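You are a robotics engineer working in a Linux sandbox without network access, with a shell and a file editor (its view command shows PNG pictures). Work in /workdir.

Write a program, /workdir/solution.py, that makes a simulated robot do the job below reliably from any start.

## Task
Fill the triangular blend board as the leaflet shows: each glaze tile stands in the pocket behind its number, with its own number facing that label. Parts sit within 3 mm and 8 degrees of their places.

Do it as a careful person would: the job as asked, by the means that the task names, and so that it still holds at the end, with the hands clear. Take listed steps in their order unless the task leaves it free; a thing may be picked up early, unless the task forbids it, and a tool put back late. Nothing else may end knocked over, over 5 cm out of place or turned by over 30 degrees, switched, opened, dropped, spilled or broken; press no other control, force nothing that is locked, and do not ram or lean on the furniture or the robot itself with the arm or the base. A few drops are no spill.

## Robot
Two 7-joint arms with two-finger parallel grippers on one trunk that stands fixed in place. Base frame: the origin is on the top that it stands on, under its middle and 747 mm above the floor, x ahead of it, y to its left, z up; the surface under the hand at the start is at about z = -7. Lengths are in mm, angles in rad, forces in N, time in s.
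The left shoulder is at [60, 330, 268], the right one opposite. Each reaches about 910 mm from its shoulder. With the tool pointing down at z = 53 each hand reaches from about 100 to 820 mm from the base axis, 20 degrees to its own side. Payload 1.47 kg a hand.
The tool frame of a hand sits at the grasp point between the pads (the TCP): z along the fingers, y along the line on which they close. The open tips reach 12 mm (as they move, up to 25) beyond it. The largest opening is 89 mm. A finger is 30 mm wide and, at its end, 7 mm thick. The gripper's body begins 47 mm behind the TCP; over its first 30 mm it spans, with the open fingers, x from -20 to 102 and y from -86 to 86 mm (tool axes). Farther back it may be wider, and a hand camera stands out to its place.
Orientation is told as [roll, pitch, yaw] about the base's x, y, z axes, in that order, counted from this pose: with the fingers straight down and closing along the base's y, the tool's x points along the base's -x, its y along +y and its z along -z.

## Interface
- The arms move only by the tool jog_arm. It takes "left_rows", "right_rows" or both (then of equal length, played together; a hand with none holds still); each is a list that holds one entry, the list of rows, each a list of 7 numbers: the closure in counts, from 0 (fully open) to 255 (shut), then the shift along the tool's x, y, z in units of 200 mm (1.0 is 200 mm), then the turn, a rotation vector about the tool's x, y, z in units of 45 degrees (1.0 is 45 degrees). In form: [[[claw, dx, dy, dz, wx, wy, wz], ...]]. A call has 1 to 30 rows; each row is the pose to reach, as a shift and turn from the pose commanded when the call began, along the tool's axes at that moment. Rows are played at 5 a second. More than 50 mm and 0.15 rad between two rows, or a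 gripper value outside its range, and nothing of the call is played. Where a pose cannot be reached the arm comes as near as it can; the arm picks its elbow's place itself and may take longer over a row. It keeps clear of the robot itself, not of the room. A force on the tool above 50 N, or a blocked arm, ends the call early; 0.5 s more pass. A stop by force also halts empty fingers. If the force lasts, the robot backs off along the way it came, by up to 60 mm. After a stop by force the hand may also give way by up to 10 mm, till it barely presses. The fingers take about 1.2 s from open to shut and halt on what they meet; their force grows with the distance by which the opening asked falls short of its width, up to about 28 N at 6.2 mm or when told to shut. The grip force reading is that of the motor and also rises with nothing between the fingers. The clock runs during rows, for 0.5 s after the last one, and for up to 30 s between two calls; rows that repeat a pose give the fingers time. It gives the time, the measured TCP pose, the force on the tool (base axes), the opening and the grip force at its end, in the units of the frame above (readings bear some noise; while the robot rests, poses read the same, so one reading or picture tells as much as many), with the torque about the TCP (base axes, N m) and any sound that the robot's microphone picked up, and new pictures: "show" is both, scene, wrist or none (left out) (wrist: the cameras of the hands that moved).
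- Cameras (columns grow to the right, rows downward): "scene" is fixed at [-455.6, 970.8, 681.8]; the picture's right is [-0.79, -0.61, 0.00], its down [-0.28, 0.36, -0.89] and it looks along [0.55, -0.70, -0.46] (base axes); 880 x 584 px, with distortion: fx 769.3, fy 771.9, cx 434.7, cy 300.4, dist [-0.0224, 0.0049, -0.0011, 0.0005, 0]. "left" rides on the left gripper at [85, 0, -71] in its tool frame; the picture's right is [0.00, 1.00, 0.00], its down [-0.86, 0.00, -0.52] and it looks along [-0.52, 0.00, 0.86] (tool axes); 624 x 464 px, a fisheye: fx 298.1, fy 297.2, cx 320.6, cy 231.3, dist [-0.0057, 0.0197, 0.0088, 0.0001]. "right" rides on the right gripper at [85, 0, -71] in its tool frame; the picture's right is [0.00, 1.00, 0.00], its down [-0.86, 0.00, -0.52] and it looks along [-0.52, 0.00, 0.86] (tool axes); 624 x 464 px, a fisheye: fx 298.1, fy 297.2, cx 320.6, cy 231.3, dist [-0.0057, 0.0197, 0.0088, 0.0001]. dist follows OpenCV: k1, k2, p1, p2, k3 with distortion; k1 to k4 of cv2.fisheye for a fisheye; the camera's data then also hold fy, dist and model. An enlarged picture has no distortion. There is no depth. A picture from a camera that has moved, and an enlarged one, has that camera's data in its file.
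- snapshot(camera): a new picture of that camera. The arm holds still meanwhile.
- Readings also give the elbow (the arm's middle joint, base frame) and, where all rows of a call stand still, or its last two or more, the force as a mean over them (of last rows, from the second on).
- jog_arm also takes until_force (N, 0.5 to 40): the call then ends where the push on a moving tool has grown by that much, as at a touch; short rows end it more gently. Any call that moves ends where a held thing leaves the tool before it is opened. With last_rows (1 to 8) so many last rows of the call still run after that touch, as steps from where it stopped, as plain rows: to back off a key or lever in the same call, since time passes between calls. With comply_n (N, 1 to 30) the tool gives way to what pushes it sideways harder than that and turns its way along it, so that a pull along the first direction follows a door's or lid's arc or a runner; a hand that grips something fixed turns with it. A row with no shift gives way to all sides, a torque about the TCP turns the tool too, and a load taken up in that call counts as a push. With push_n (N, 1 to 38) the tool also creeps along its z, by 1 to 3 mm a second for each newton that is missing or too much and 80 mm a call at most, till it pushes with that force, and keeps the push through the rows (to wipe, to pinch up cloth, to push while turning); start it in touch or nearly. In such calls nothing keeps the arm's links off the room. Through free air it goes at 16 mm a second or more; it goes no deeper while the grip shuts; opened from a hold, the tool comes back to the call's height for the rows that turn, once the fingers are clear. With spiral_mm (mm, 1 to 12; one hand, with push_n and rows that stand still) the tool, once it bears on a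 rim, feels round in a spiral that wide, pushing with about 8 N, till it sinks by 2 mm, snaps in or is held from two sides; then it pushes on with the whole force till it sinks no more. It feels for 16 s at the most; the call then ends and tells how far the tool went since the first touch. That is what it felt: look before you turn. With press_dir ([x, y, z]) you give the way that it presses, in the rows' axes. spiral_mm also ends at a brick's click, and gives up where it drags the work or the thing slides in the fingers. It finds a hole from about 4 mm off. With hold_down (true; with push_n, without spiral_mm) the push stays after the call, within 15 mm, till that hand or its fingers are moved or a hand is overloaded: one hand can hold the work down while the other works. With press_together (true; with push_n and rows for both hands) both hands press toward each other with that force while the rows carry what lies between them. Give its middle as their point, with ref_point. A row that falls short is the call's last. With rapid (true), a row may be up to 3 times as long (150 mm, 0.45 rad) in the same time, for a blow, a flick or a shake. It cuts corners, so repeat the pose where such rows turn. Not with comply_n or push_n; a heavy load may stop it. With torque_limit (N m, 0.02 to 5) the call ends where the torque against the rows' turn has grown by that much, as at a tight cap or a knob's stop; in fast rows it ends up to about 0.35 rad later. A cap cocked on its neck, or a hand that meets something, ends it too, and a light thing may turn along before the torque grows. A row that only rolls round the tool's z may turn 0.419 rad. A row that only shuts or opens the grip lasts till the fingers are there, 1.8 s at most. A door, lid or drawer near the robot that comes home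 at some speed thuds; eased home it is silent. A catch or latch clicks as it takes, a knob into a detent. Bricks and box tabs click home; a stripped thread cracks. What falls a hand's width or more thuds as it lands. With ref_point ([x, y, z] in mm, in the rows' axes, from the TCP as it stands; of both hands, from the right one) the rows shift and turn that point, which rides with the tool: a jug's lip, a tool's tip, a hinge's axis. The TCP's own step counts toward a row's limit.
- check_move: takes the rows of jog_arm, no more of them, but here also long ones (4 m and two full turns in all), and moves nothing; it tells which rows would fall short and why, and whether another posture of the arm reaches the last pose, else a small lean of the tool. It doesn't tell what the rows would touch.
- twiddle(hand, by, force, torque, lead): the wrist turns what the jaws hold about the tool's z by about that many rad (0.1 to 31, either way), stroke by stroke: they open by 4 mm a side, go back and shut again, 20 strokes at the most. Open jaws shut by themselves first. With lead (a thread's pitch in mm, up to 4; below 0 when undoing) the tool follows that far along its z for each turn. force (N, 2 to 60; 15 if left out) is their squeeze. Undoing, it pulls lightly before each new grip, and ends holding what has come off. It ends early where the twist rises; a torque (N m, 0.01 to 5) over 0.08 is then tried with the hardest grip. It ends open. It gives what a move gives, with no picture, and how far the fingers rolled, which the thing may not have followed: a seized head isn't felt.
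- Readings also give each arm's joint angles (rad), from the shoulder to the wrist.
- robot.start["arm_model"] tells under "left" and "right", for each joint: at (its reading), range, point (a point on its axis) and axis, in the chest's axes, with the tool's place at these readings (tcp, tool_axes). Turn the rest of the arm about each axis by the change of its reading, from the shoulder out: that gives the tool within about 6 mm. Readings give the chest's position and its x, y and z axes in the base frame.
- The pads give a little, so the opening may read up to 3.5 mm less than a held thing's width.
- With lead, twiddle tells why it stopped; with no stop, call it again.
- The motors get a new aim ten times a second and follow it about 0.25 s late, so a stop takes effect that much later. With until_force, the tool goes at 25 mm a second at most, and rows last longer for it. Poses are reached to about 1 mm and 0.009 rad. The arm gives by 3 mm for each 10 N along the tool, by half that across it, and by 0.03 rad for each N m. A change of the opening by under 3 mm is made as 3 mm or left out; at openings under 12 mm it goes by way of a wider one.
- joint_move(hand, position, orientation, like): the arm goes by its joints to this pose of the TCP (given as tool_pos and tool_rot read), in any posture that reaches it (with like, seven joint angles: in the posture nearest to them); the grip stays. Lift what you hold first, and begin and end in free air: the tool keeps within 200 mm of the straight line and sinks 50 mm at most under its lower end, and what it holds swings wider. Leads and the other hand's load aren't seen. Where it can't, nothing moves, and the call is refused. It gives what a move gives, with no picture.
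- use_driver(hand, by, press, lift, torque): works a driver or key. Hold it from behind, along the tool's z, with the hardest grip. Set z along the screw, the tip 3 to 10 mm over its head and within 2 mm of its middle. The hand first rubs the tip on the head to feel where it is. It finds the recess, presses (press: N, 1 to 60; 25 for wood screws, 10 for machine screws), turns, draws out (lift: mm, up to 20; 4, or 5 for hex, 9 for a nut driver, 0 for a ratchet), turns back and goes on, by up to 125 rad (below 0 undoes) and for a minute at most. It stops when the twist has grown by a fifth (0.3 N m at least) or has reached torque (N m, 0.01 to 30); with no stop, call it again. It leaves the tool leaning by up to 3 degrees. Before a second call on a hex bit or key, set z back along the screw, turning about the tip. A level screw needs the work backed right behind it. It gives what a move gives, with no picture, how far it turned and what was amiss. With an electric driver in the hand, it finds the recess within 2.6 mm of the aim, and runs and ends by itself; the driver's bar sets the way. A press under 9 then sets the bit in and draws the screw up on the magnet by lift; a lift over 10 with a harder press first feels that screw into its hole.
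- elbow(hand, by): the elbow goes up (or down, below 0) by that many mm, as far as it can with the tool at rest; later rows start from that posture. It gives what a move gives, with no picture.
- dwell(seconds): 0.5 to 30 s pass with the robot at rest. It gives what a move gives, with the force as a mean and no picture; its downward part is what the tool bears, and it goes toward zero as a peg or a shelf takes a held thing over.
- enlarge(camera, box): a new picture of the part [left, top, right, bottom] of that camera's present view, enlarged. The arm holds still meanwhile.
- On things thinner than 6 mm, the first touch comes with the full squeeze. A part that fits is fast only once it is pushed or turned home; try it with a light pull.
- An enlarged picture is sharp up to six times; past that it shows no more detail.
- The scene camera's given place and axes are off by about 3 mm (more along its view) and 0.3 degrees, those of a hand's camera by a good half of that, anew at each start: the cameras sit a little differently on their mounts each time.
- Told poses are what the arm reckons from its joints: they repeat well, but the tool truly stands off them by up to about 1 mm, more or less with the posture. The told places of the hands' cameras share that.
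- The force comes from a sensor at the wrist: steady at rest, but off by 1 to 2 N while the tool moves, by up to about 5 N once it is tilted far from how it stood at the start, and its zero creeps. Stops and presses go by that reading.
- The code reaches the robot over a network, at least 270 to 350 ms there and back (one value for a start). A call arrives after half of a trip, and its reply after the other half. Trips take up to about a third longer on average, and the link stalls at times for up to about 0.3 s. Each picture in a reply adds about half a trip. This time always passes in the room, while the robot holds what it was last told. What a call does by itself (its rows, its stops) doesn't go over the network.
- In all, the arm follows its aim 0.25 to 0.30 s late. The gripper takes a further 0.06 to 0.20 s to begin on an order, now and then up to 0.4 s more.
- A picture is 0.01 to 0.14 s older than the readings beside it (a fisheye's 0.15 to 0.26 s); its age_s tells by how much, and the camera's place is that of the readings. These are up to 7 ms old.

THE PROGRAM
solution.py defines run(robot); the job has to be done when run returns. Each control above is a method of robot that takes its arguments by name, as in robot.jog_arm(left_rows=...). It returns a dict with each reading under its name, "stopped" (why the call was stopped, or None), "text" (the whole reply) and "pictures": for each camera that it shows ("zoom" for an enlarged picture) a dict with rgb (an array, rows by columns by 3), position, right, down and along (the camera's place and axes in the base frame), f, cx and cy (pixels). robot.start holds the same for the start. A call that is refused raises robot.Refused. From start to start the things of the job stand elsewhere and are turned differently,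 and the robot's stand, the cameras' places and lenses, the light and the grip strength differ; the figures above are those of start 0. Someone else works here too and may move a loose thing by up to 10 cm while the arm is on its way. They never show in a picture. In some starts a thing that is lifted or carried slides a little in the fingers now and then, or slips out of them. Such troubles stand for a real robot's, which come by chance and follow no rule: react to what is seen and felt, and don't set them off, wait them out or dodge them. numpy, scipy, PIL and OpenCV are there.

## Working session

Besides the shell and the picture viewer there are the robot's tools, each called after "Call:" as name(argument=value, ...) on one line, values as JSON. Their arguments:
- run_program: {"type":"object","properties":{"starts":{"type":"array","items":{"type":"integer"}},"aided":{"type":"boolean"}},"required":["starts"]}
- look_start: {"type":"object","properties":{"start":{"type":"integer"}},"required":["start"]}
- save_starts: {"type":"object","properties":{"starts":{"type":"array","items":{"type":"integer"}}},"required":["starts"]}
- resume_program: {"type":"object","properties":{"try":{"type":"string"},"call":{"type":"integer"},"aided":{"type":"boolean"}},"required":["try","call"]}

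Start 0 reads:
time: 0.0
left_tool_pos: [398.3, 433.0, 287.8]
left_tool_rot: [0.0, 0.002, 0.003]
left_ft_force: [0.0, 0.0, 0.0]
left_wrist_torque: [0.0, 0.0, 0.0]
left_gripper_width: 88.7
left_gripper_force: 0.2
left_joint angles: [-0.923, -0.496, 0.513, 2.271, 0.243, 1.319, 2.62]
left_elbow: [20.9, 234.9, 548.1]
right_tool_pos: [389.6, 42.8, 285.8]
right_tool_rot: [0.002, 0.0, 0.0]
right_ft_force: [0.0, 0.0, 0.0]
right_wrist_torque: [0.0, 0.0, 0.0]
right_gripper_width: 88.7
right_gripper_force: 0.1
right_joint angles: [0.742, 0.063, 0.108, 1.801, -0.007, 1.276, -2.29]
right_elbow: [108.0, -278.1, 557.1]
chest position: [-0.0, 0.0, 267.9]
chest axes: [[1.0, 0.0003, 0.0], [-0.0003, 1.0, 0.0], [0.0, 0.0, 1.0]]
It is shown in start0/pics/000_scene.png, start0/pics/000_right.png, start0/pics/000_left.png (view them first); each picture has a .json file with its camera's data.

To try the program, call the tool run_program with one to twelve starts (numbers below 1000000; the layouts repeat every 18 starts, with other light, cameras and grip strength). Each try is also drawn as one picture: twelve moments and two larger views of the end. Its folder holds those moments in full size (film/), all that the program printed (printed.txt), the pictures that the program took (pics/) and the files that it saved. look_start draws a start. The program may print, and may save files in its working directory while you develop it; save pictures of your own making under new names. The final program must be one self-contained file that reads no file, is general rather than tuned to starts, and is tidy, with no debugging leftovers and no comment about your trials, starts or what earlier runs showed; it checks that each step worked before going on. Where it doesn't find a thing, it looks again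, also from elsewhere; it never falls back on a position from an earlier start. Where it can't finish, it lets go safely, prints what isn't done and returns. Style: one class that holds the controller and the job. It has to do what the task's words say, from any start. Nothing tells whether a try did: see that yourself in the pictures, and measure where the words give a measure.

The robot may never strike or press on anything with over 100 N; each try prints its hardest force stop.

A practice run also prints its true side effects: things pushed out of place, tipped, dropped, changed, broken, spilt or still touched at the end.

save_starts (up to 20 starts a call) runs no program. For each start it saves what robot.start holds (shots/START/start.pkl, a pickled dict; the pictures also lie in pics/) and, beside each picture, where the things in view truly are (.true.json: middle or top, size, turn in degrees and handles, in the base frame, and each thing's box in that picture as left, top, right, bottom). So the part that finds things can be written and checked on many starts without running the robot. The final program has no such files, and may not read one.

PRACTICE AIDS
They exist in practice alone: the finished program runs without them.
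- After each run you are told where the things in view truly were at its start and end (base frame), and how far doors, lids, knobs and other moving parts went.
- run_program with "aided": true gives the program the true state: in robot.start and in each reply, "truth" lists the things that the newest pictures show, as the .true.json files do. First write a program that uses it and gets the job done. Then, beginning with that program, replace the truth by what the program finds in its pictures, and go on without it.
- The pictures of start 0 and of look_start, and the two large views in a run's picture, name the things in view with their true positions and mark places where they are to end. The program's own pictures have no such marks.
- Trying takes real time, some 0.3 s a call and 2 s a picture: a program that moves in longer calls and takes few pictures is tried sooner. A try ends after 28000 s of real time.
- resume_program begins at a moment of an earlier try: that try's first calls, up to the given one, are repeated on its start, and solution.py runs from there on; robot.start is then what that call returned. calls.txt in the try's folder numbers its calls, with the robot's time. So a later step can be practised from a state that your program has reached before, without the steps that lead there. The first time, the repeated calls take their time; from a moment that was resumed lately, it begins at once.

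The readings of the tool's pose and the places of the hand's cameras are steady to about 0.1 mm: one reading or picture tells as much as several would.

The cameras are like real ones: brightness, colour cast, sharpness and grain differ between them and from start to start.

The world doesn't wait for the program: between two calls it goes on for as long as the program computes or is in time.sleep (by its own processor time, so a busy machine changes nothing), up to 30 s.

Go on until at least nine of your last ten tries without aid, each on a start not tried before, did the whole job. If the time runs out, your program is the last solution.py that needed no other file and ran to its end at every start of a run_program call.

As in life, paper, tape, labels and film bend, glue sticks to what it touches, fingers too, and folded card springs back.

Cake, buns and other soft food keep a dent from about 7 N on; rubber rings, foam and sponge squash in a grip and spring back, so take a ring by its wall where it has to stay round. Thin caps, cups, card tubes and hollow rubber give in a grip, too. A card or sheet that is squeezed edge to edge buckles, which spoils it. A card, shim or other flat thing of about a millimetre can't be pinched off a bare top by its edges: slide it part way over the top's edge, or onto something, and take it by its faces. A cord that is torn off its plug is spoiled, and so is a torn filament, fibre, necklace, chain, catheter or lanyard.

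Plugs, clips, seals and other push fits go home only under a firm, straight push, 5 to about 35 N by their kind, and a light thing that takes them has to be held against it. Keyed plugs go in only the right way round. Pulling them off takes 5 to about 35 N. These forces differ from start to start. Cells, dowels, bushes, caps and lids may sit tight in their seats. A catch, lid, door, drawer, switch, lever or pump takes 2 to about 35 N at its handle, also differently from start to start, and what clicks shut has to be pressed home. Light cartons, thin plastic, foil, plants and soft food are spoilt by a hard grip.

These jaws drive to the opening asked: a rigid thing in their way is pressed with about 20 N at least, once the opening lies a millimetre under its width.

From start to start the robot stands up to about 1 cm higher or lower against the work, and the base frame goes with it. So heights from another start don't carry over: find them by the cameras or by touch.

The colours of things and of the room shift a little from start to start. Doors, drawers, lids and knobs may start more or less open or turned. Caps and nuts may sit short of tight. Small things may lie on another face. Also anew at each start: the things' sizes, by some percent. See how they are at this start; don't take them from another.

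```bash
cd /workdir && ls -laR . | head -50 && cat start0/pics/*.json
```

```text
.:
total 16
drwxr-xr-x  4 agent agent 4096 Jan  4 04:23 .
drwxr-xr-x 22 root  root  4096 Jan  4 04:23 ..
drwxr-xr-x  2 agent agent 4096 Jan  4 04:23 pics
drwxr-xr-x  3 agent agent 4096 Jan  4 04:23 start0

./pics:
total 8
drwxr-xr-x 2 agent agent 4096 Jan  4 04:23 .
drwxr-xr-x 4 agent agent 4096 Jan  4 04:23 ..

./start0:
total 12
drwxr-xr-x 3 agent agent 4096 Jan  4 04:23 .
drwxr-xr-x 4 agent agent 4096 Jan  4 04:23 ..
drwxr-xr-x 2 agent agent 4096 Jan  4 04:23 pics

./start0/pics:
total 1320
drwxr-xr-x 2 agent agent   4096 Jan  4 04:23 .
drwxr-xr-x 3 agent agent   4096 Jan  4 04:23 ..
-rw-r--r-- 1 agent agent    269 Jan  1  1970 000_left.json
-rw-r--r-- 1 agent agent 352096 Jan  1  1970 000_left.png
-rw-r--r-- 1 agent agent    267 Jan  1  1970 000_right.json
-rw-r--r-- 1 agent agent 364826 Jan  1  1970 000_right.png
-rw-r--r-- 1 agent agent    272 Jan  1  1970 000_scene.json
-rw-r--r-- 1 agent agent 609477 Jan  1  1970 000_scene.png
{"position": [313.8, 432.8, 358.8], "right": [-0.0034, 1.0, -0.0013], "down": [0.8566, 0.0036, 0.5161], "along": [0.5161, 0.0008, -0.8566], "f": 298.1, "cx": 320.6, "cy": 231.3, "fy": 297.2, "dist": [-0.0057, 0.0197, 0.0088, 0.0001], "model": "fisheye", "age_s": 0.204}{"position": [305.4, 43.0, 357.3], "right": [-0.0008, 1.0, 0.0004], "down": [0.8552, 0.0004, 0.5184], "along": [0.5184, 0.0008, -0.8552], "f": 298.1, "cx": 320.6, "cy": 231.3, "fy": 297.2, "dist": [-0.0057, 0.0197, 0.0088, 0.0001], "model": "fisheye", "age_s": 0.201}{"position": [-455.6, 970.8, 681.8], "right": [-0.79, -0.613, 0.0], "down": [-0.279, 0.3596, -0.8904], "along": [0.5459, -0.7035, -0.4552], "f": 769.3, "cx": 434.7, "cy": 300.4, "fy": 771.9, "dist": [-0.0224, 0.0049, -0.0011, 0.0005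, 0], "model": "radial", "age_s": 0.028}
```

View /workdir/start0/pics/000_scene.png

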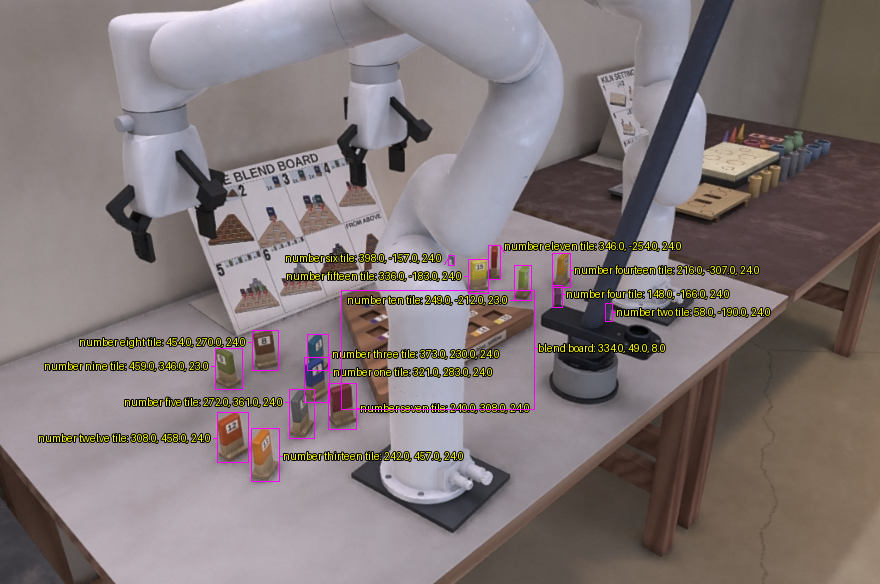

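View /workdir/start0/pics/000_right.png

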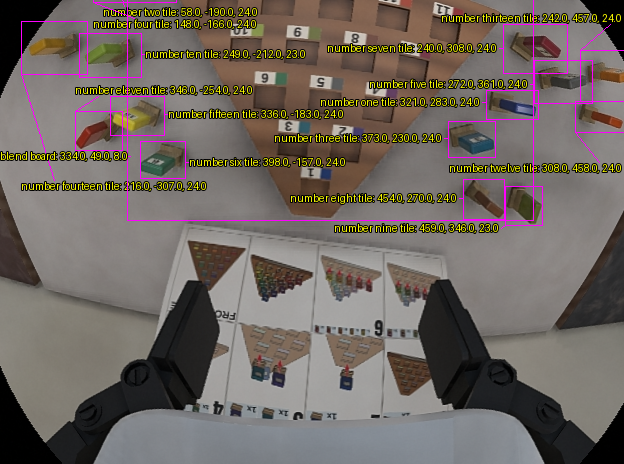

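View /workdir/start0/pics/000_left.png

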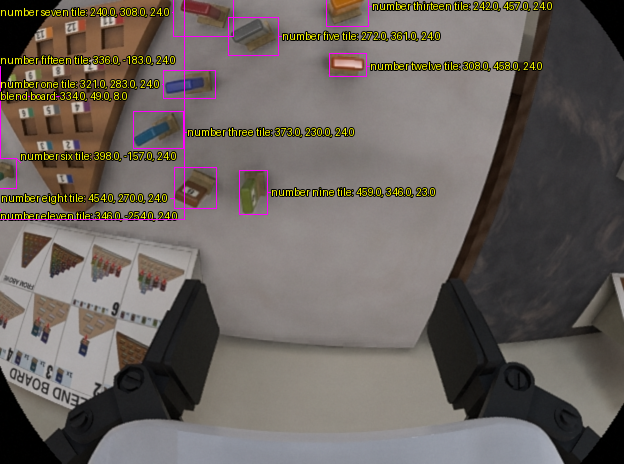

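Call:
save_starts(starts=[0,1,2,3,4,5,6,7,8,9,10,11,12,13,14,15,16,17])

```text
shots/0: start.pkl, pics/000_scene.true.json, pics/000_right.true.json, pics/000_left.true.json
shots/1: start.pkl, pics/000_scene.true.json, pics/000_right.true.json, pics/000_left.true.json
shots/2: start.pkl, pics/000_scene.true.json, pics/000_right.true.json, pics/000_left.true.json
shots/3: start.pkl, pics/000_scene.true.json, pics/000_right.true.json, pics/000_left.true.json
shots/4: start.pkl, pics/000_scene.true.json, pics/000_right.true.json, pics/000_left.true.json
shots/5: start.pkl, pics/000_scene.true.json, pics/000_right.true.json, pics/000_left.true.json
shots/6: start.pkl, pics/000_scene.true.json, pics/000_right.true.json, pics/000_left.true.json
shots/7: start.pkl, pics/000_scene.true.json, pics/000_right.true.json, pics/000_left.true.json
shots/8: start.pkl, pics/000_scene.true.json, pics/000_right.true.json, pics/000_left.true.json
shots/9: start.pkl, pics/000_scene.true.json, pics/000_right.true.json, pics/000_left.true.json
shots/10: start.pkl, pics/000_scene.true.json, pics/000_right.true.json, pics/000_left.true.json
shots/11: start.pkl, pics/000_scene.true.json, pics/000_right.true.json, pics/000_left.true.json
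shots/12: start.pkl, pics/000_scene.true.json, pics/000_right.true.json, pics/000_left.true.json
shots/13: start.pkl, pics/000_scene.true.json, pics/000_right.true.json, pics/000_left.true.json
shots/14: start.pkl, pics/000_scene.true.json, pics/000_right.true.json, pics/000_left.true.json
shots/15: start.pkl, pics/000_scene.true.json, pics/000_right.true.json, pics/000_left.true.json
shots/16: start.pkl, pics/000_scene.true.json, pics/000_right.true.json, pics/000_left.true.json
shots/17: start.pkl, pics/000_scene.true.json, pics/000_right.true.json, pics/000_left.true.json
```

Call:
look_start(start=1)

```text
time: 0.0
left_tool_pos: [388.6, 524.1, 351.9]
left_tool_rot: [-0.002, 0.0, -0.002]
left_ft_force: [0.0, 0.0, 0.0]
left_wrist_torque: [0.0, 0.0, 0.0]
left_gripper_width: 88.8
left_gripper_force: 0.1
left_joint angles: [-1.033, -0.36, 0.405, 2.012, 0.141, 1.463, 2.471]
left_elbow: [48.1, 270.1, 558.8]
right_tool_pos: [463.0, 1.0, 263.2]
right_tool_rot: [0.0, 0.0, 0.0]
right_ft_force: [0.0, 0.0, 0.0]
right_wrist_torque: [0.0, 0.0, 0.0]
right_gripper_width: 88.8
right_gripper_force: 0.1
right_joint angles: [0.457, 0.157, 0.25, 1.752, -0.042, 1.237, -2.424]
right_elbow: [140.9, -276.1, 548.9]
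chest position: [0.0, 0.1, 268.0]
chest axes: [[1.0, 0.0, 0.0], [0.0, 1.0, 0.0], [0.0, 0.0, 1.0]]
pictures: runs/002_start1/pics/000_scene.png, runs/002_start1/pics/000_right.png, runs/002_start1/pics/000_left.png
```

```bash
cd /workdir && nproc && free -g && python3 -c "
import sys, numpy, scipy, cv2, PIL
print(sys.version, numpy.__version__, scipy.__version__, cv2.__version__, PIL.__version__)"; pip list 2>/dev/null; fc-list | head -20
```

```text
2
               total        used        free      shared  buff/cache   available
Mem:               3           0           3           0           0           3
Swap:              0           0           0
3.13.15 (main, Aug  5 2026, 12:25:43) [GCC 15.3.0] 2.3.5 1.16.1 4.12.0 12.3.0bash: fc-list: command not found
```

View /workdir/runs/002_start1/pics/000_scene.png

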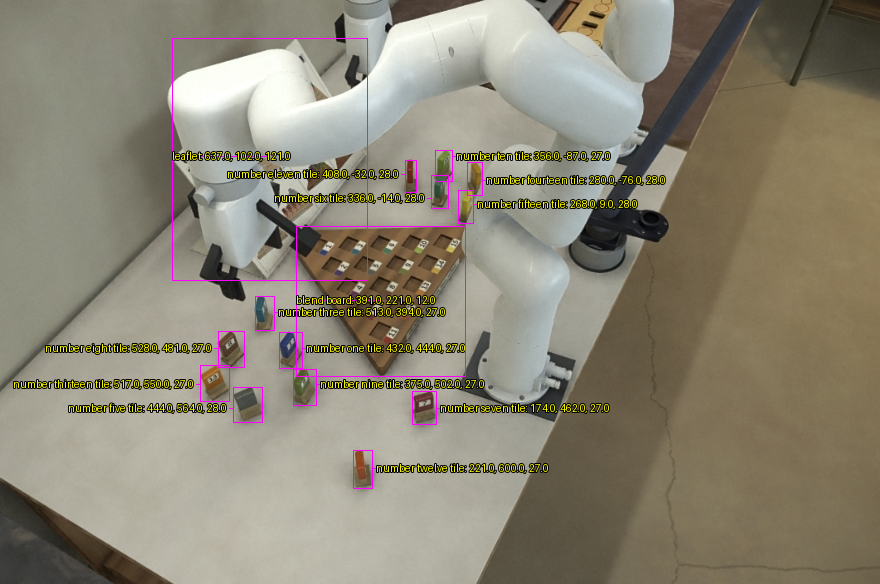

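View /workdir/shots/1/pics/000_right.png

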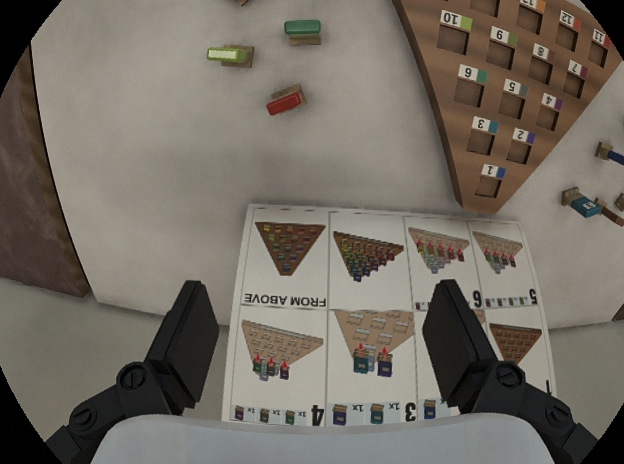

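```bash
cd /workdir && mkdir -p dev && cat > dev/truth.py <<'E'
import json,glob,pickle,numpy as np
NAMES="one two three four five six seven eight nine ten eleven twelve thirteen fourteen fifteen".split()
def truth(s):
    T={}
    for f in glob.glob(f'/workdir/shots/{s}/pics/*.true.json'):
        for t in json.load(open(f))['things']:
            n=t['name']
            if n.startswith('number '): n=NAMES.index(n.split()[1])+1
            T[n]=t
    return T
if __name__=='__main__':
    for s in range(18):
        T=truth(s); st=pickle.load(open(f'/workdir/shots/{s}/start.pkl','rb'))
        print('---',s,st['left_tool_pos'],st['right_tool_pos'],st['left_tool_rot'],st['right_tool_rot'], st['pictures']['scene']['position'])
        for k,t in T.items():
            if isinstance(k,str): print('  ',k,t['centre'],t['size'],t['yaw'],t['tilt'],t['foot_top_z'])
        print('  ',' '.join(f"{k}:({T[k]['centre'][0]:.0f},{T[k]['centre'][1]:.0f},{T[k]['yaw']:.0f})" for k in range(1,16) if k in T))
        print('  ',set((tuple(T[k]['size']),T[k]['tilt']) for k in range(1,16) if k in T))
E
python3 dev/truth.py
```

```text
--- 0 [398.3, 433.0, 287.8] [389.6, 42.8, 285.8] [0.0, 0.002, 0.003] [0.002, 0.0, 0.0] [-455.6  970.8  681.8]
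   blend board [334.0, 49.0, 8.0] [381.0, 296.0, 31.0] -96.0 0 [-7.0, 23.0]
   1:(321,283,-89) 2:(58,-190,-64) 3:(373,230,-72) 4:(148,-166,-55) 5:(272,361,-67) 6:(398,-157,-109) 7:(240,308,70) 8:(454,270,-118) 9:(459,346,-179) 10:(249,-212,-75) 11:(346,-254,-56) 12:(308,458,-92) 13:(242,457,-67) 14:(216,-307,-84) 15:(336,-183,-121)
   {((34.0, 25.0, 63.0), 0), ((34.0, 25.0, 62.0), 0), ((34.0, 25.0, 61.0), 0)}
--- 1 [388.6, 524.1, 351.9] [463.0, 1.0, 263.2] [-0.002, 0.0, -0.002] [0.0, 0.0, 0.0] [ -87.7 1051.8 1112.5]
   leaflet [637.0, 102.0, 121.0] [393.0, 180.0, 248.0] -94.0 0 [-3.0, 245.0]
   blend board [391.0, 221.0, 12.0] [372.0, 288.0, 30.0] -96.0 0 [-3.0, 27.0]
   1:(432,444,-93) 3:(513,394,-72) 4:(129,59,-83) 5:(444,564,51) 6:(336,-14,-89) 7:(174,462,-140) 8:(528,481,-104) 9:(375,502,-92) 10:(356,-87,-100) 11:(408,-32,-69) 12:(221,600,-59) 13:(517,550,-117) 14:(280,-76,-48) 15:(268,9,-89)
   {((33.0, 25.0, 60.0), 0), ((33.0, 25.0, 62.0), 0), ((33.0, 25.0, 61.0), 0)}
--- 2 [393.1, 376.0, 338.0] [460.4, -48.8, 261.5] [0.0, 0.0, 0.0] [0.0, 0.0, -0.001] [ -72.8 1118.   764.4]
   blend board [383.0, 57.0, 4.0] [346.0, 268.0, 28.0] -92.0 0 [-10.0, 18.0]
   1:(367,283,-86) 2:(158,-209,-56) 3:(416,248,-97) 4:(224,-200,-50) 5:(245,352,-84) 6:(414,-133,-99) 7:(313,319,-103) 8:(476,303,-126) 9:(385,360,-129) 10:(451,-261,-163) 11:(517,-198,-59) 12:(217,417,-84) 13:(364,444,58) 14:(293,-234,-158) 15:(364,-193,-88)
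   {((31.0, 23.0, 57.0), 0), ((31.0, 23.0, 56.0), 0), ((31.0, 23.0, 55.0), 0)}
--- 3 [445.6, 450.2, 284.6] [462.8, -8.6, 286.2] [0.002, -0.002, -0.002] [0.0, 0.0, -0.002] [ -37.2   30.1 1091.9]
   leaflet [640.0, -12.0, 122.0] [415.0, 190.0, 262.0] -87.0 0 [-9.0, 253.0]
   blend board [366.0, 66.0, 6.0] [380.0, 295.0, 30.0] -89.0 0 [-9.0, 21.0]
   1:(385,306,-77) 2:(350,-300,-103) 3:(320,279,-94) 4:(161,-178,-71) 5:(165,410,139) 6:(410,-133,-82) 7:(135,239,-69) 8:(445,329,-101) 9:(300,360,-91) 10:(477,-179,-98) 11:(430,-200,-107) 13:(456,442,-102) 14:(212,-289,-42) 15:(338,-152,-112)
   {((34.0, 25.0, 63.0), 0), ((34.0, 25.0, 62.0), 0), ((34.0, 25.0, 61.0), 0)}
--- 4 [312.8, 485.3, 317.1] [387.5, 56.4, 351.6] [0.002, 0.0, 0.0] [0.0, 0.0, 0.0] [ 319.7 1000.3  648.1]
   blend board [388.0, 204.0, 12.0] [348.0, 270.0, 28.0] -94.0 0 [-2.0, 26.0]
   1:(338,466,-85) 2:(135,-177,-66) 3:(378,409,-95) 4:(174,86,-99) 5:(319,547,-86) 6:(503,2,-96) 7:(218,319,-134) 8:(497,453,-119) 9:(427,475,29) 10:(206,-82,-124) 11:(398,-82,-93) 12:(327,614,27) 13:(280,443,18) 14:(330,-3,-96) 15:(387,-24,-87)
   {((31.0, 23.0, 57.0), 0), ((31.0, 23.0, 56.0), 0), ((31.0, 23.0, 58.0), 0)}
--- 5 [414.8, 522.7, 297.7] [461.5, 30.8, 312.7] [0.0, -0.002, 0.002] [0.002, 0.0, 0.0] [ 71.1 853.7 743.1]
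   leaflet [619.0, 139.0, 125.0] [396.0, 182.0, 250.0] -91.0 0 [0.0, 250.0]
   1:(276,281,19) 2:(186,-259,75) 3:(354,265,-68) 4:(108,-135,-52) 5:(319,416,-86) 6:(397,-156,-80) 7:(184,283,-90) 8:(433,362,12) 9:(368,333,-92) 10:(317,-236,-47) 11:(522,-175,-86) 12:(150,403,-123) 13:(213,429,-116) 14:(252,-175,39) 15:(342,-150,-105)
   {((32.0, 24.0, 60.0), 0), ((32.0, 24.0, 58.0), 0), ((32.0, 24.0, 59.0), 0)}
--- 6 [387.5, -57.0, 304.2] [76.8, -730.0, 250.1] [0.0, 0.0, 0.0] [0.0, 0.0, 0.0] [-90.4 224.4 897.7]
   blend board [353.0, -223.0, 6.0] [348.0, 270.0, 28.0] -89.0 0 [-7.0, 20.0]
   1:(331,6,-131) 2:(245,-547,-50) 3:(389,-37,-87) 4:(171,-440,-80) 5:(151,-39,-80) 6:(491,-317,-87) 7:(333,61,105) 8:(456,41,-10) 9:(200,79,47) 10:(446,-502,-85) 11:(385,-496,-98) 12:(271,89,-120) 13:(231,148,-85) 14:(136,-532,-125) 15:(228,-432,-95)
   {((31.0, 23.0, 57.0), 0), ((31.0, 23.0, 56.0), 0), ((31.0, 23.0, 58.0), 0)}
--- 7 [366.1, 444.0, 352.7] [387.7, 57.5, 298.9] [0.0, 0.0, -0.002] [0.0, -0.002, 0.0] [ -48.8   70.5 1030.7]
   blend board [362.0, 88.0, 12.0] [379.0, 294.0, 30.0] -96.0 0 [-3.0, 27.0]
   1:(389,332,-111) 2:(266,-277,178) 3:(510,268,-83) 4:(104,-73,-78) 5:(203,375,-90) 6:(385,-108,-93) 7:(270,360,-62) 8:(481,355,-94) 9:(343,387,-30) 10:(314,-218,-100) 11:(404,-195,-71) 12:(174,498,-97) 13:(269,468,-108) 14:(115,-152,-79) 15:(309,-150,-117)
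   {((34.0, 25.0, 63.0), 0), ((34.0, 25.0, 62.0), 0), ((34.0, 25.0, 61.0), 0)}
--- 8 [186.2, 710.5, 284.7] [462.1, 25.8, 259.1] [0.0, 0.0, 0.0] [0.002, 0.0, 0.0] [   9.4 -245.7  936.5]
   blend board [385.0, 210.0, 14.0] [371.0, 288.0, 30.0] -94.0 0 [-1.0, 28.0]
   1:(380,469,135) 2:(289,-184,-91) 3:(475,432,-76) 4:(165,66,-96) 5:(195,400,24) 6:(409,16,-88) 7:(251,485,-85) 8:(530,424,-62) 9:(445,495,79) 10:(260,-80,-151) 11:(388,-54,3) 12:(181,586,-78) 13:(421,564,-129) 14:(181,-108,-121) 15:(273,-5,-122)
   {((33.0, 25.0, 60.0), 0), ((33.0, 25.0, 59.0), 0), ((33.0, 25.0, 61.0), 0)}
--- 9 [443.6, 382.3, 257.8] [390.5, -30.9, 297.0] [0.0, 0.0, 0.0] [0.0, 0.0, -0.002] [ 118.6 -719.   624.6]
   blend board [382.0, 68.0, 12.0] [343.0, 266.0, 27.0] -84.0 0 [-2.0, 26.0]
   1:(343,280,-99) 2:(432,-308,176) 3:(448,261,-84) 4:(279,-175,-104) 5:(164,366,-72) 6:(486,-109,-84) 7:(119,222,-108) 8:(480,325,-52) 9:(241,374,-113) 10:(497,-232,-122) 11:(463,-162,168) 12:(228,423,-83) 13:(245,310,-54) 14:(410,-198,-99) 15:(378,-141,-44)
   {((30.0, 23.0, 55.0), 0), ((30.0, 23.0, 57.0), 0), ((30.0, 23.0, 56.0), 0)}
--- 10 [382.9, 372.9, 293.1] [521.5, -27.8, 306.2] [0.0, -0.002, 0.0] [0.002, 0.0, 0.0] [-602.9  821.5  831. ]
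   leaflet [635.0, -1.0, 129.0] [421.0, 193.0, 266.0] -89.0 0 [-4.0, 262.0]
   1:(339,271,-96) 2:(341,-401,-67) 3:(480,240,-93) 4:(115,-56,-107) 5:(285,285,-108) 6:(485,-119,-94) 7:(146,206,139) 8:(399,274,-77) 9:(360,345,-78) 10:(315,-285,-88) 11:(375,-227,121) 12:(318,469,-58) 13:(389,439,-69) 14:(108,-213,-104) 15:(252,-193,-117)
   {((33.0, 25.0, 60.0), 0), ((33.0, 25.0, 62.0), 0), ((33.0, 25.0, 61.0), 0)}
--- 11 [443.8, 297.0, 270.2] [387.3, -56.6, 289.8] [-0.004, 0.001, 0.002] [0.0, 0.0, 0.0] [ 222.6 -626.5  726.5]
   blend board [378.0, 51.0, 5.0] [362.0, 281.0, 29.0] -88.0 0 [-9.0, 20.0]
   1:(318,266,-96) 2:(179,-292,-77) 3:(378,287,-74) 4:(213,-171,-67) 5:(193,386,-107) 6:(391,-169,-53) 7:(176,227,-84) 8:(501,315,-75) 9:(350,340,-134) 10:(344,-238,-122) 11:(463,-247,-80) 12:(139,426,-89) 13:(259,290,-89) 14:(292,-169,90) 15:(341,-181,-87)
   {((32.0, 24.0, 60.0), 0), ((32.0, 24.0, 58.0), 0), ((32.0, 24.0, 59.0), 0)}
--- 12 [445.7, 490.2, 264.5] [462.3, -19.5, 345.6] [0.0, 0.0, 0.0] [0.0, 0.0, 0.0] [ 105.6   41.9 1088.7]
   leaflet [646.0, 24.0, 129.0] [415.0, 190.0, 262.0] -86.0 0 [-2.0, 260.0]
   1:(326,285,100) 2:(203,-276,-95) 3:(482,246,-116) 4:(129,-119,-111) 5:(226,382,-17) 6:(396,-134,-82) 7:(276,298,-80) 8:(411,314,-112) 9:(429,372,-94) 10:(345,-229,-90) 11:(477,-213,24) 12:(156,433,-113) 13:(382,410,-111) 14:(223,-211,-71) 15:(397,-197,-106)
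   {((32.0, 24.0, 60.0), 0), ((32.0, 24.0, 58.0), 0), ((32.0, 24.0, 59.0), 0)}
--- 13 [541.1, -3.4, 242.3] [68.0, -730.4, 331.1] [0.0, 0.0, 0.0] [0.0, 0.0, 0.0] [-129.1  377.9  736.4]
   leaflet [574.0, -243.0, 136.0] [454.0, 208.0, 287.0] -92.0 0 [-7.0, 280.0]
   blend board [294.0, -256.0, 7.0] [345.0, 268.0, 28.0] -92.0 0 [-7.0, 20.0]
   1:(293,-30,-41) 2:(38,-542,-81) 3:(380,-67,-87) 4:(208,-497,131) 5:(143,86,-158) 6:(382,-474,-69) 8:(244,11,-85) 9:(377,52,-96) 10:(302,-551,-108) 11:(409,-553,27) 12:(68,123,-60) 13:(209,122,-85) 14:(79,-482,-131) 15:(338,-484,-92)
   {((30.0, 23.0, 55.0), 0), ((30.0, 23.0, 57.0), 0), ((30.0, 23.0, 56.0), 0)}
--- 14 [365.9, 139.9, 320.4] [432.6, -163.1, 302.8] [0.0, 0.002, 0.0] [-0.002, 0.0, 0.001] [  48.1 -862.1  656. ]
   leaflet [635.0, -34.0, 125.0] [405.0, 186.0, 256.0] -90.0 0 [-3.0, 253.0]
   1:(358,179,-100) 2:(198,-480,-59) 3:(433,140,-80) 4:(135,-190,-58) 5:(200,266,-120) 6:(399,-257,-85) 7:(148,114,82) 8:(475,193,-70) 9:(453,246,83) 10:(337,-280,-124) 11:(486,-284,-94) 12:(389,376,-95) 13:(264,200,-56) 14:(216,-300,-9) 15:(421,-312,-76)
   {((31.0, 23.0, 58.0), 0), ((31.0, 23.0, 57.0), 0), ((31.0, 23.0, 59.0), 0)}
--- 15 [446.2, 294.5, 267.6] [434.7, -158.8, 262.9] [-0.002, -0.002, 0.002] [0.0, 0.0, 0.0] [-203.2  603.5 1203.3]
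   blend board [391.0, 13.0, 11.0] [378.0, 294.0, 30.0] -84.0 0 [-4.0, 26.0]
   1:(374,235,-79) 2:(325,-327,-162) 3:(324,220,-57) 4:(203,-231,-66) 5:(179,284,79) 6:(476,-172,-74) 7:(181,151,-2) 8:(491,269,-88) 9:(249,298,-93) 10:(428,-317,-88) 11:(486,-237,-77) 12:(175,418,-49) 13:(300,371,-92) 14:(202,-319,-65) 15:(416,-213,-46)
   {((33.0, 25.0, 62.0), 0), ((33.0, 25.0, 63.0), 0), ((33.0, 25.0, 61.0), 0)}
--- 16 [68.5, 730.3, 331.5] [454.8, 85.3, 293.3] [0.0, 0.0, 0.0] [0.0, 0.0, 0.0] [-382.2  856.4  641.2]
   leaflet [639.0, 232.0, 138.0] [438.0, 201.0, 277.0] -89.0 0 [0.0, 276.0]
   1:(308,476,-158) 2:(138,-151,165) 3:(503,358,-90) 4:(149,80,-45) 5:(153,470,-101) 6:(455,128,-99) 7:(254,536,-147) 8:(416,495,-104) 9:(373,568,-97) 10:(360,-74,-104) 11:(506,-6,-89) 12:(119,585,-121) 13:(266,630,134) 14:(146,-47,-91) 15:(301,-9,-80)
   {((34.0, 26.0, 62.0), 0), ((34.0, 26.0, 63.0), 0), ((34.0, 26.0, 64.0), 0)}
--- 17 [423.2, 186.5, 241.5] [449.0, -110.6, 262.8] [0.0, 0.0, -0.002] [0.0, 0.0, 0.002] [ -77.3  -13.6 1021.3]
   blend board [363.0, -32.0, 7.0] [375.0, 291.0, 30.0] -90.0 0 [-8.0, 22.0]
   1:(350,225,-127) 2:(365,-369,-120) 3:(413,164,-74) 4:(179,-276,-83) 5:(173,297,-92) 6:(480,-222,-78) 7:(212,203,-81) 8:(462,263,-63) 9:(400,282,-92) 10:(329,-307,-80) 11:(414,-287,-105) 12:(308,398,-68) 13:(308,332,-83) 14:(284,-339,-92) 15:(265,-251,-116)
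   {((33.0, 25.0, 60.0), 0), ((33.0, 25.0, 62.0), 0), ((33.0, 25.0, 61.0), 0)}
```

```bash
cd /workdir && cat > dev/mont.py <<'E'
import sys,cv2,numpy as np
out=sys.argv[1]; cols=int(sys.argv[2]); sc=float(sys.argv[3]); fs=sys.argv[4:]
ims=[cv2.imread(f) for f in fs]
ims=[cv2.resize(i,None,fx=sc,fy=sc,interpolation=cv2.INTER_AREA if sc<1 else cv2.INTER_CUBIC) for i in ims]
h=max(i.shape[0] for i in ims); w=max(i.shape[1] for i in ims)
rows=(len(ims)+cols-1)//cols
M=np.zeros((rows*h,cols*w,3),np.uint8)
for k,i in enumerate(ims):
    r,c=divmod(k,cols); M[r*h:r*h+i.shape[0],c*w:c*w+i.shape[1]]=i
    cv2.putText(M,'/'.join(fs[k].split('/')[-3:]).replace('/pics',''),(c*w+4,r*h+14),0,0.45,(0,255,255),1)
cv2.imwrite(out,M)
E
python3 dev/mont.py dev/m1.png 2 1 shots/{3,6,8,9}/pics/000_scene.png; python3 dev/mont.py dev/m2.png 2 1 shots/{13,14,16,12}/pics/000_scene.png
```

```text
(no output)
```

View /workdir/dev/m1.png

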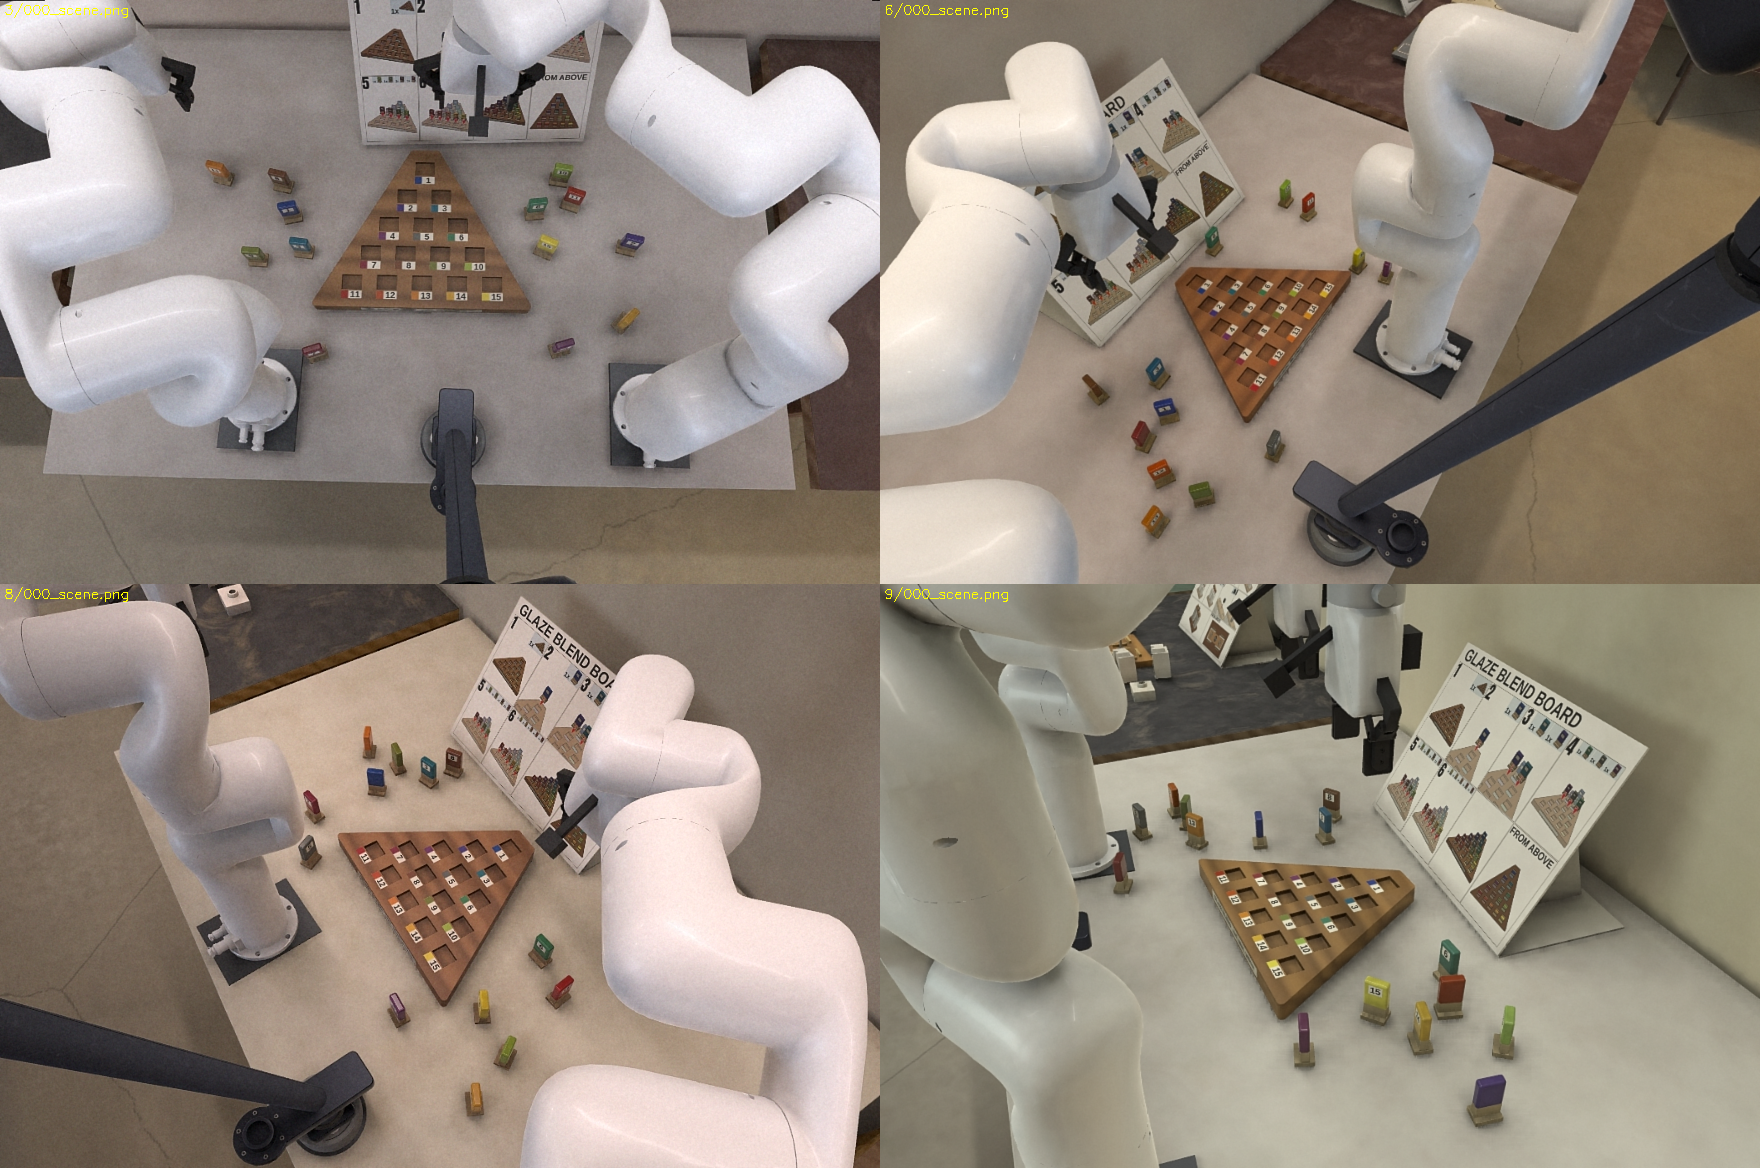

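View /workdir/dev/m2.png

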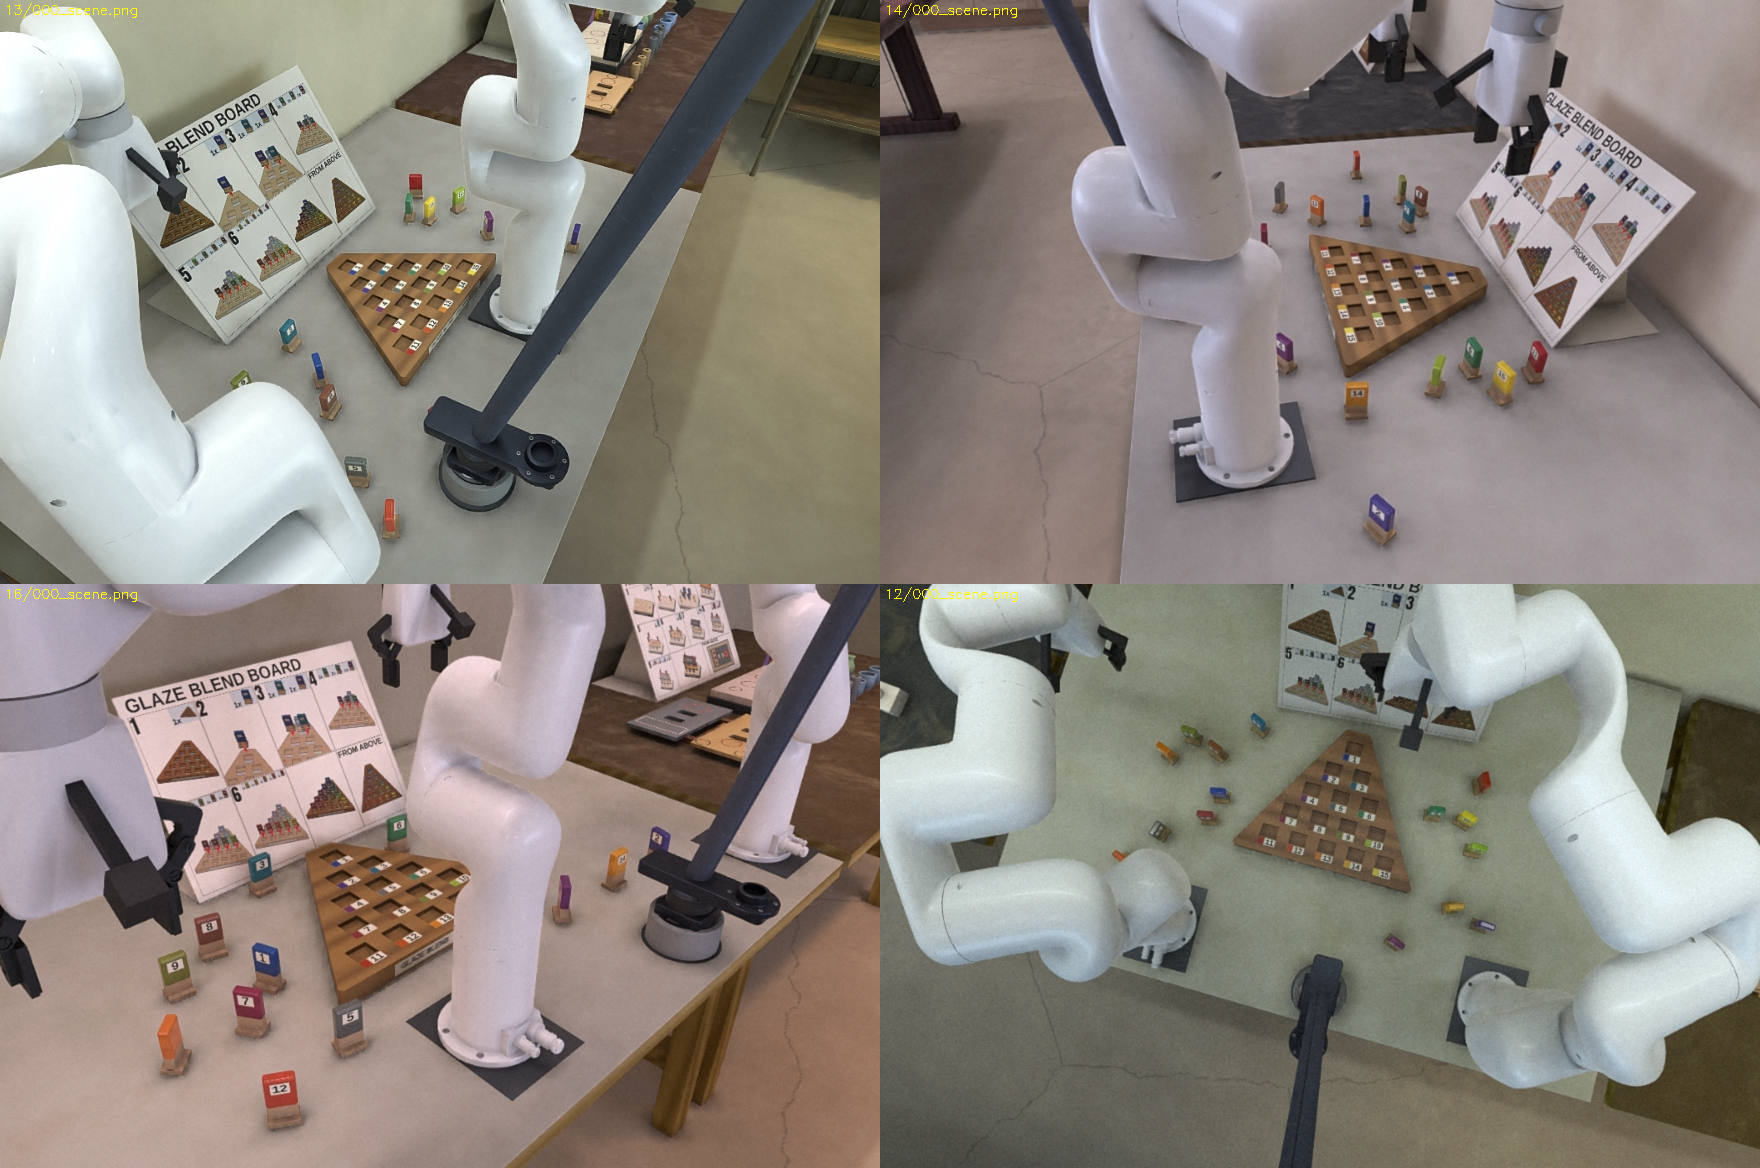

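```bash
cd /workdir && cat > solution.py <<'E'
import numpy as np, pickle
from scipy.spatial.transform import Rotation as Rot
R0=np.diag([-1.,1,-1])
def pose(r,h): return np.array(r[h+'_tool_pos']), Rot.from_euler('xyz',r[h+'_tool_rot']).as_matrix()@R0
def run(robot):
    st={'r':robot.start}
    def move(h,p,R,claw=0,show='wrist'):
        p0,Ra=pose(st['r'],h)
        d=Ra.T@(np.array(p)-p0); w=Rot.from_matrix(Ra.T@R).as_rotvec()
        n=int(max(np.linalg.norm(d)/45,np.linalg.norm(w)/0.14))+1
        rows=[[claw,*(d*k/n/200),*(w*k/n/(np.pi/4))] for k in range(1,n+1)]
        rows=[[float(x) for x in r] for r in rows]
        st['r']=robot.jog_arm(**{h+'_rows':[rows]},show=show)
        print(st['r']['text'])
        return st['r']
    def Rt(yaw,pitch=0): return Rot.from_euler('xyz',[0,pitch,yaw]).as_matrix()@R0
    move('right',[440,30,250],Rt(0,-0.5))
    z=robot.enlarge(camera='right',box=[100,60,330,230]); print(z['text'], {k:v for k,v in z['pictures']['zoom'].items() if k!='rgb'}, z['pictures']['zoom']['rgb'].shape)
    robot.enlarge(camera='right',box=[310,60,540,230])
    robot.enlarge(camera='right',box=[100,190,330,360])
    robot.enlarge(camera='right',box=[310,190,540,360])
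    move('right',[400,49,200],Rt(0,0.4))
    robot.enlarge(camera='right',box=[220,80,420,230])
    move('right',[360,-157,110],Rt(0,0))
    z=robot.enlarge(camera='right',box=[250,170,390,310]); print(z['pictures']['zoom']['rgb'].shape)
    move('right',[398,-157,90],Rt(1.2,0))
    robot.enlarge(camera='right',box=[250,170,390,310])
E
```

```text
(no output)
```

Call:
run_program(starts=[0], aided=true)

```text
start 0: the program ran to its end; ended at 14 s after 11 calls; force stops 0; side effects: none; picture: runs/003_start0/film.png
truly, at the start (base frame, mm): number one tile middle [321.0, 283.0, 24.0], turned -89.0 degrees; number two tile middle [58.0, -190.0, 24.0], turned -64.0 degrees; number three tile middle [373.0, 230.0, 24.0], turned -72.0 degrees; number four tile middle [148.0, -166.0, 24.0], turned -55.0 degrees; number five tile middle [272.0, 361.0, 24.0], turned -67.0 degrees; number six tile middle [398.0, -157.0, 24.0], turned -109.0 degrees; number seven tile middle [240.0, 308.0, 24.0], turned 70.0 degrees; number eight tile middle [454.0, 270.0, 24.0], turned -118.0 degrees; number nine tile middle [459.0, 346.0, 23.0], turned -179.0 degrees; number ten tile middle [249.0, -212.0, 23.0], turned -75.0 degrees; number eleven tile middle [346.0, -254.0, 24.0], turned -56.0 degrees; number twelve tile middle [308.0, 458.0, 24.0], turned -92.0 degrees; number thirteen tile middle [242.0, 457.0, 24.0], turned -67.0 degrees; number fourteen tile middle [216.0, -307.0, 24.0], turned -84.0 degrees; number fifteen tile middle [336.0, -183.0, 24.0], turned -121.0 degrees; blend board middle [334.0, 49.0, 8.0], turned -96.0 degrees
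truly, at the end (base frame, mm): number one tile middle [321.0, 283.0, 24.0], turned -89.0 degrees; number two tile middle [58.0, -190.0, 24.0], turned -64.0 degrees; number three tile middle [373.0, 230.0, 24.0], turned -72.0 degrees; number four tile middle [148.0, -166.0, 24.0], turned -55.0 degrees; number five tile middle [272.0, 361.0, 24.0], turned -67.0 degrees; number six tile middle [398.0, -157.0, 24.0], turned -109.0 degrees; number seven tile middle [240.0, 308.0, 24.0], turned 70.0 degrees; number eight tile middle [454.0, 270.0, 24.0], turned -118.0 degrees; number nine tile middle [459.0, 346.0, 23.0], turned -179.0 degrees; number ten tile middle [249.0, -212.0, 23.0], turned -75.0 degrees; number eleven tile middle [346.0, -254.0, 24.0], turned -56.0 degrees; number twelve tile middle [308.0, 458.0, 24.0], turned -92.0 degrees; number thirteen tile middle [242.0, 457.0, 24.0], turned -67.0 degrees; number fourteen tile middle [216.0, -307.0, 24.0], turned -84.0 degrees; number fifteen tile middle [336.0, -183.0, 24.0], turned -121.0 degrees; blend board middle [334.0, 49.0, 8.0], turned -96.0 degrees
wn': array([0.5054, 0.004 , 0.8629]), 'along': array([ 0.8629,  0.0023, -0.5054]), 'f': 577.4, 'cx': 603.2, 'cy': 548.0, 'age_s': 0.19} (624, 624, 3)
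time: 6.5
left_tool_pos: [398.3, 433.1, 287.7]
left_tool_rot: [0.0, 0.002, 0.003]
left_ft_force: [0.0, 0.1, 0.0]
left_wrist_torque: [-0.02, 0.0, 0.0]
left_gripper_width: 88.7
left_gripper_force: 0.0
left_joint angles: [-0.923, -0.496, 0.511, 2.272, 0.243, 1.319, 2.62]
left_elbow: [21.0, 234.9, 547.0]
right_tool_pos: [400.3, 49.1, 199.0]
right_tool_rot: [0.007, 0.393, 0.0]
right_ft_force: [0.2, -0.3, -0.3]
right_wrist_torque: [0.04, 0.05, -0.02]
right_gripper_width: 88.7
right_gripper_force: 0.1
right_joint angles: [0.606, 0.389, 0.138, 1.607, 0.216, 1.442, -2.459]
right_elbow: [187.1, -233.0, 519.0]
right joints allow a turn about the tool's z of: [5.76, -0.698]
chest position: [-0.0, 0.0, 267.9]
chest axes: [[1.0, 0.0, 0.0], [0.0, 1.0, 0.0], [0.0, 0.0, 1.0]]
time: 9.3
left_tool_pos: [398.4, 433.0, 287.8]
left_tool_rot: [-0.002, 0.002, 0.003]
left_ft_force: [0.1, 0.2, -0.1]
left_wrist_torque: [-0.03, 0.02, 0.0]
left_gripper_width: 88.7
left_gripper_force: 0.1
left_joint angles: [-0.923, -0.496, 0.511, 2.271, 0.243, 1.321, 2.62]
left_elbow: [21.1, 234.9, 548.0]
right_tool_pos: [359.3, -158.0, 111.5]
right_tool_rot: [-0.002, 0.0, -0.003]
right_ft_force: [0.1, -0.3, 0.3]
right_wrist_torque: [0.04, 0.0, 0.01]
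right_gripper_width: 88.7
right_gripper_force: 0.0
right_joint angles: [0.478, -0.225, 0.045, 2.648, 0.012, 0.719, -2.627]
right_elbow: [46.0, -334.2, 565.0]
right joints allow a turn about the tool's z of: [6.283, -0.524]
chest position: [-0.0, 0.0, 267.9]
chest axes: [[1.0, -0.0001, 0.0], [0.0001, 1.0, 0.0], [0.0, 0.0, 1.0]]
(624, 624, 3)
time: 12.9
left_tool_pos: [398.3, 433.1, 287.8]
left_tool_rot: [0.0, 0.002, 0.003]
left_ft_force: [0.1, -0.1, 0.1]
left_wrist_torque: [0.02, 0.02, 0.0]
left_gripper_width: 88.7
left_gripper_force: 0.1
left_joint angles: [-0.923, -0.496, 0.511, 2.272, 0.243, 1.319, 2.62]
left_elbow: [21.0, 235.1, 547.0]
right_tool_pos: [397.7, -157.1, 89.0]
right_tool_rot: [0.001, 0.002, 1.202]
right_ft_force: [-0.2, -0.5, 0.1]
right_wrist_torque: [0.06, -0.01, 0.0]
right_gripper_width: 88.7
right_gripper_force: 0.1
right_joint angles: [2.028, -1.014, -1.475, 2.452, -1.127, 1.208, -3.061]
right_elbow: [215.1, -528.0, 426.9]
right joints allow a turn about the tool's z of: [6.283, 0.0]
chest position: [-0.0, 0.0, 267.9]
chest axes: [[1.0, 0.0001, 0.0], [-0.0001, 1.0, 0.0], [0.0, 0.0, 1.0]]
```

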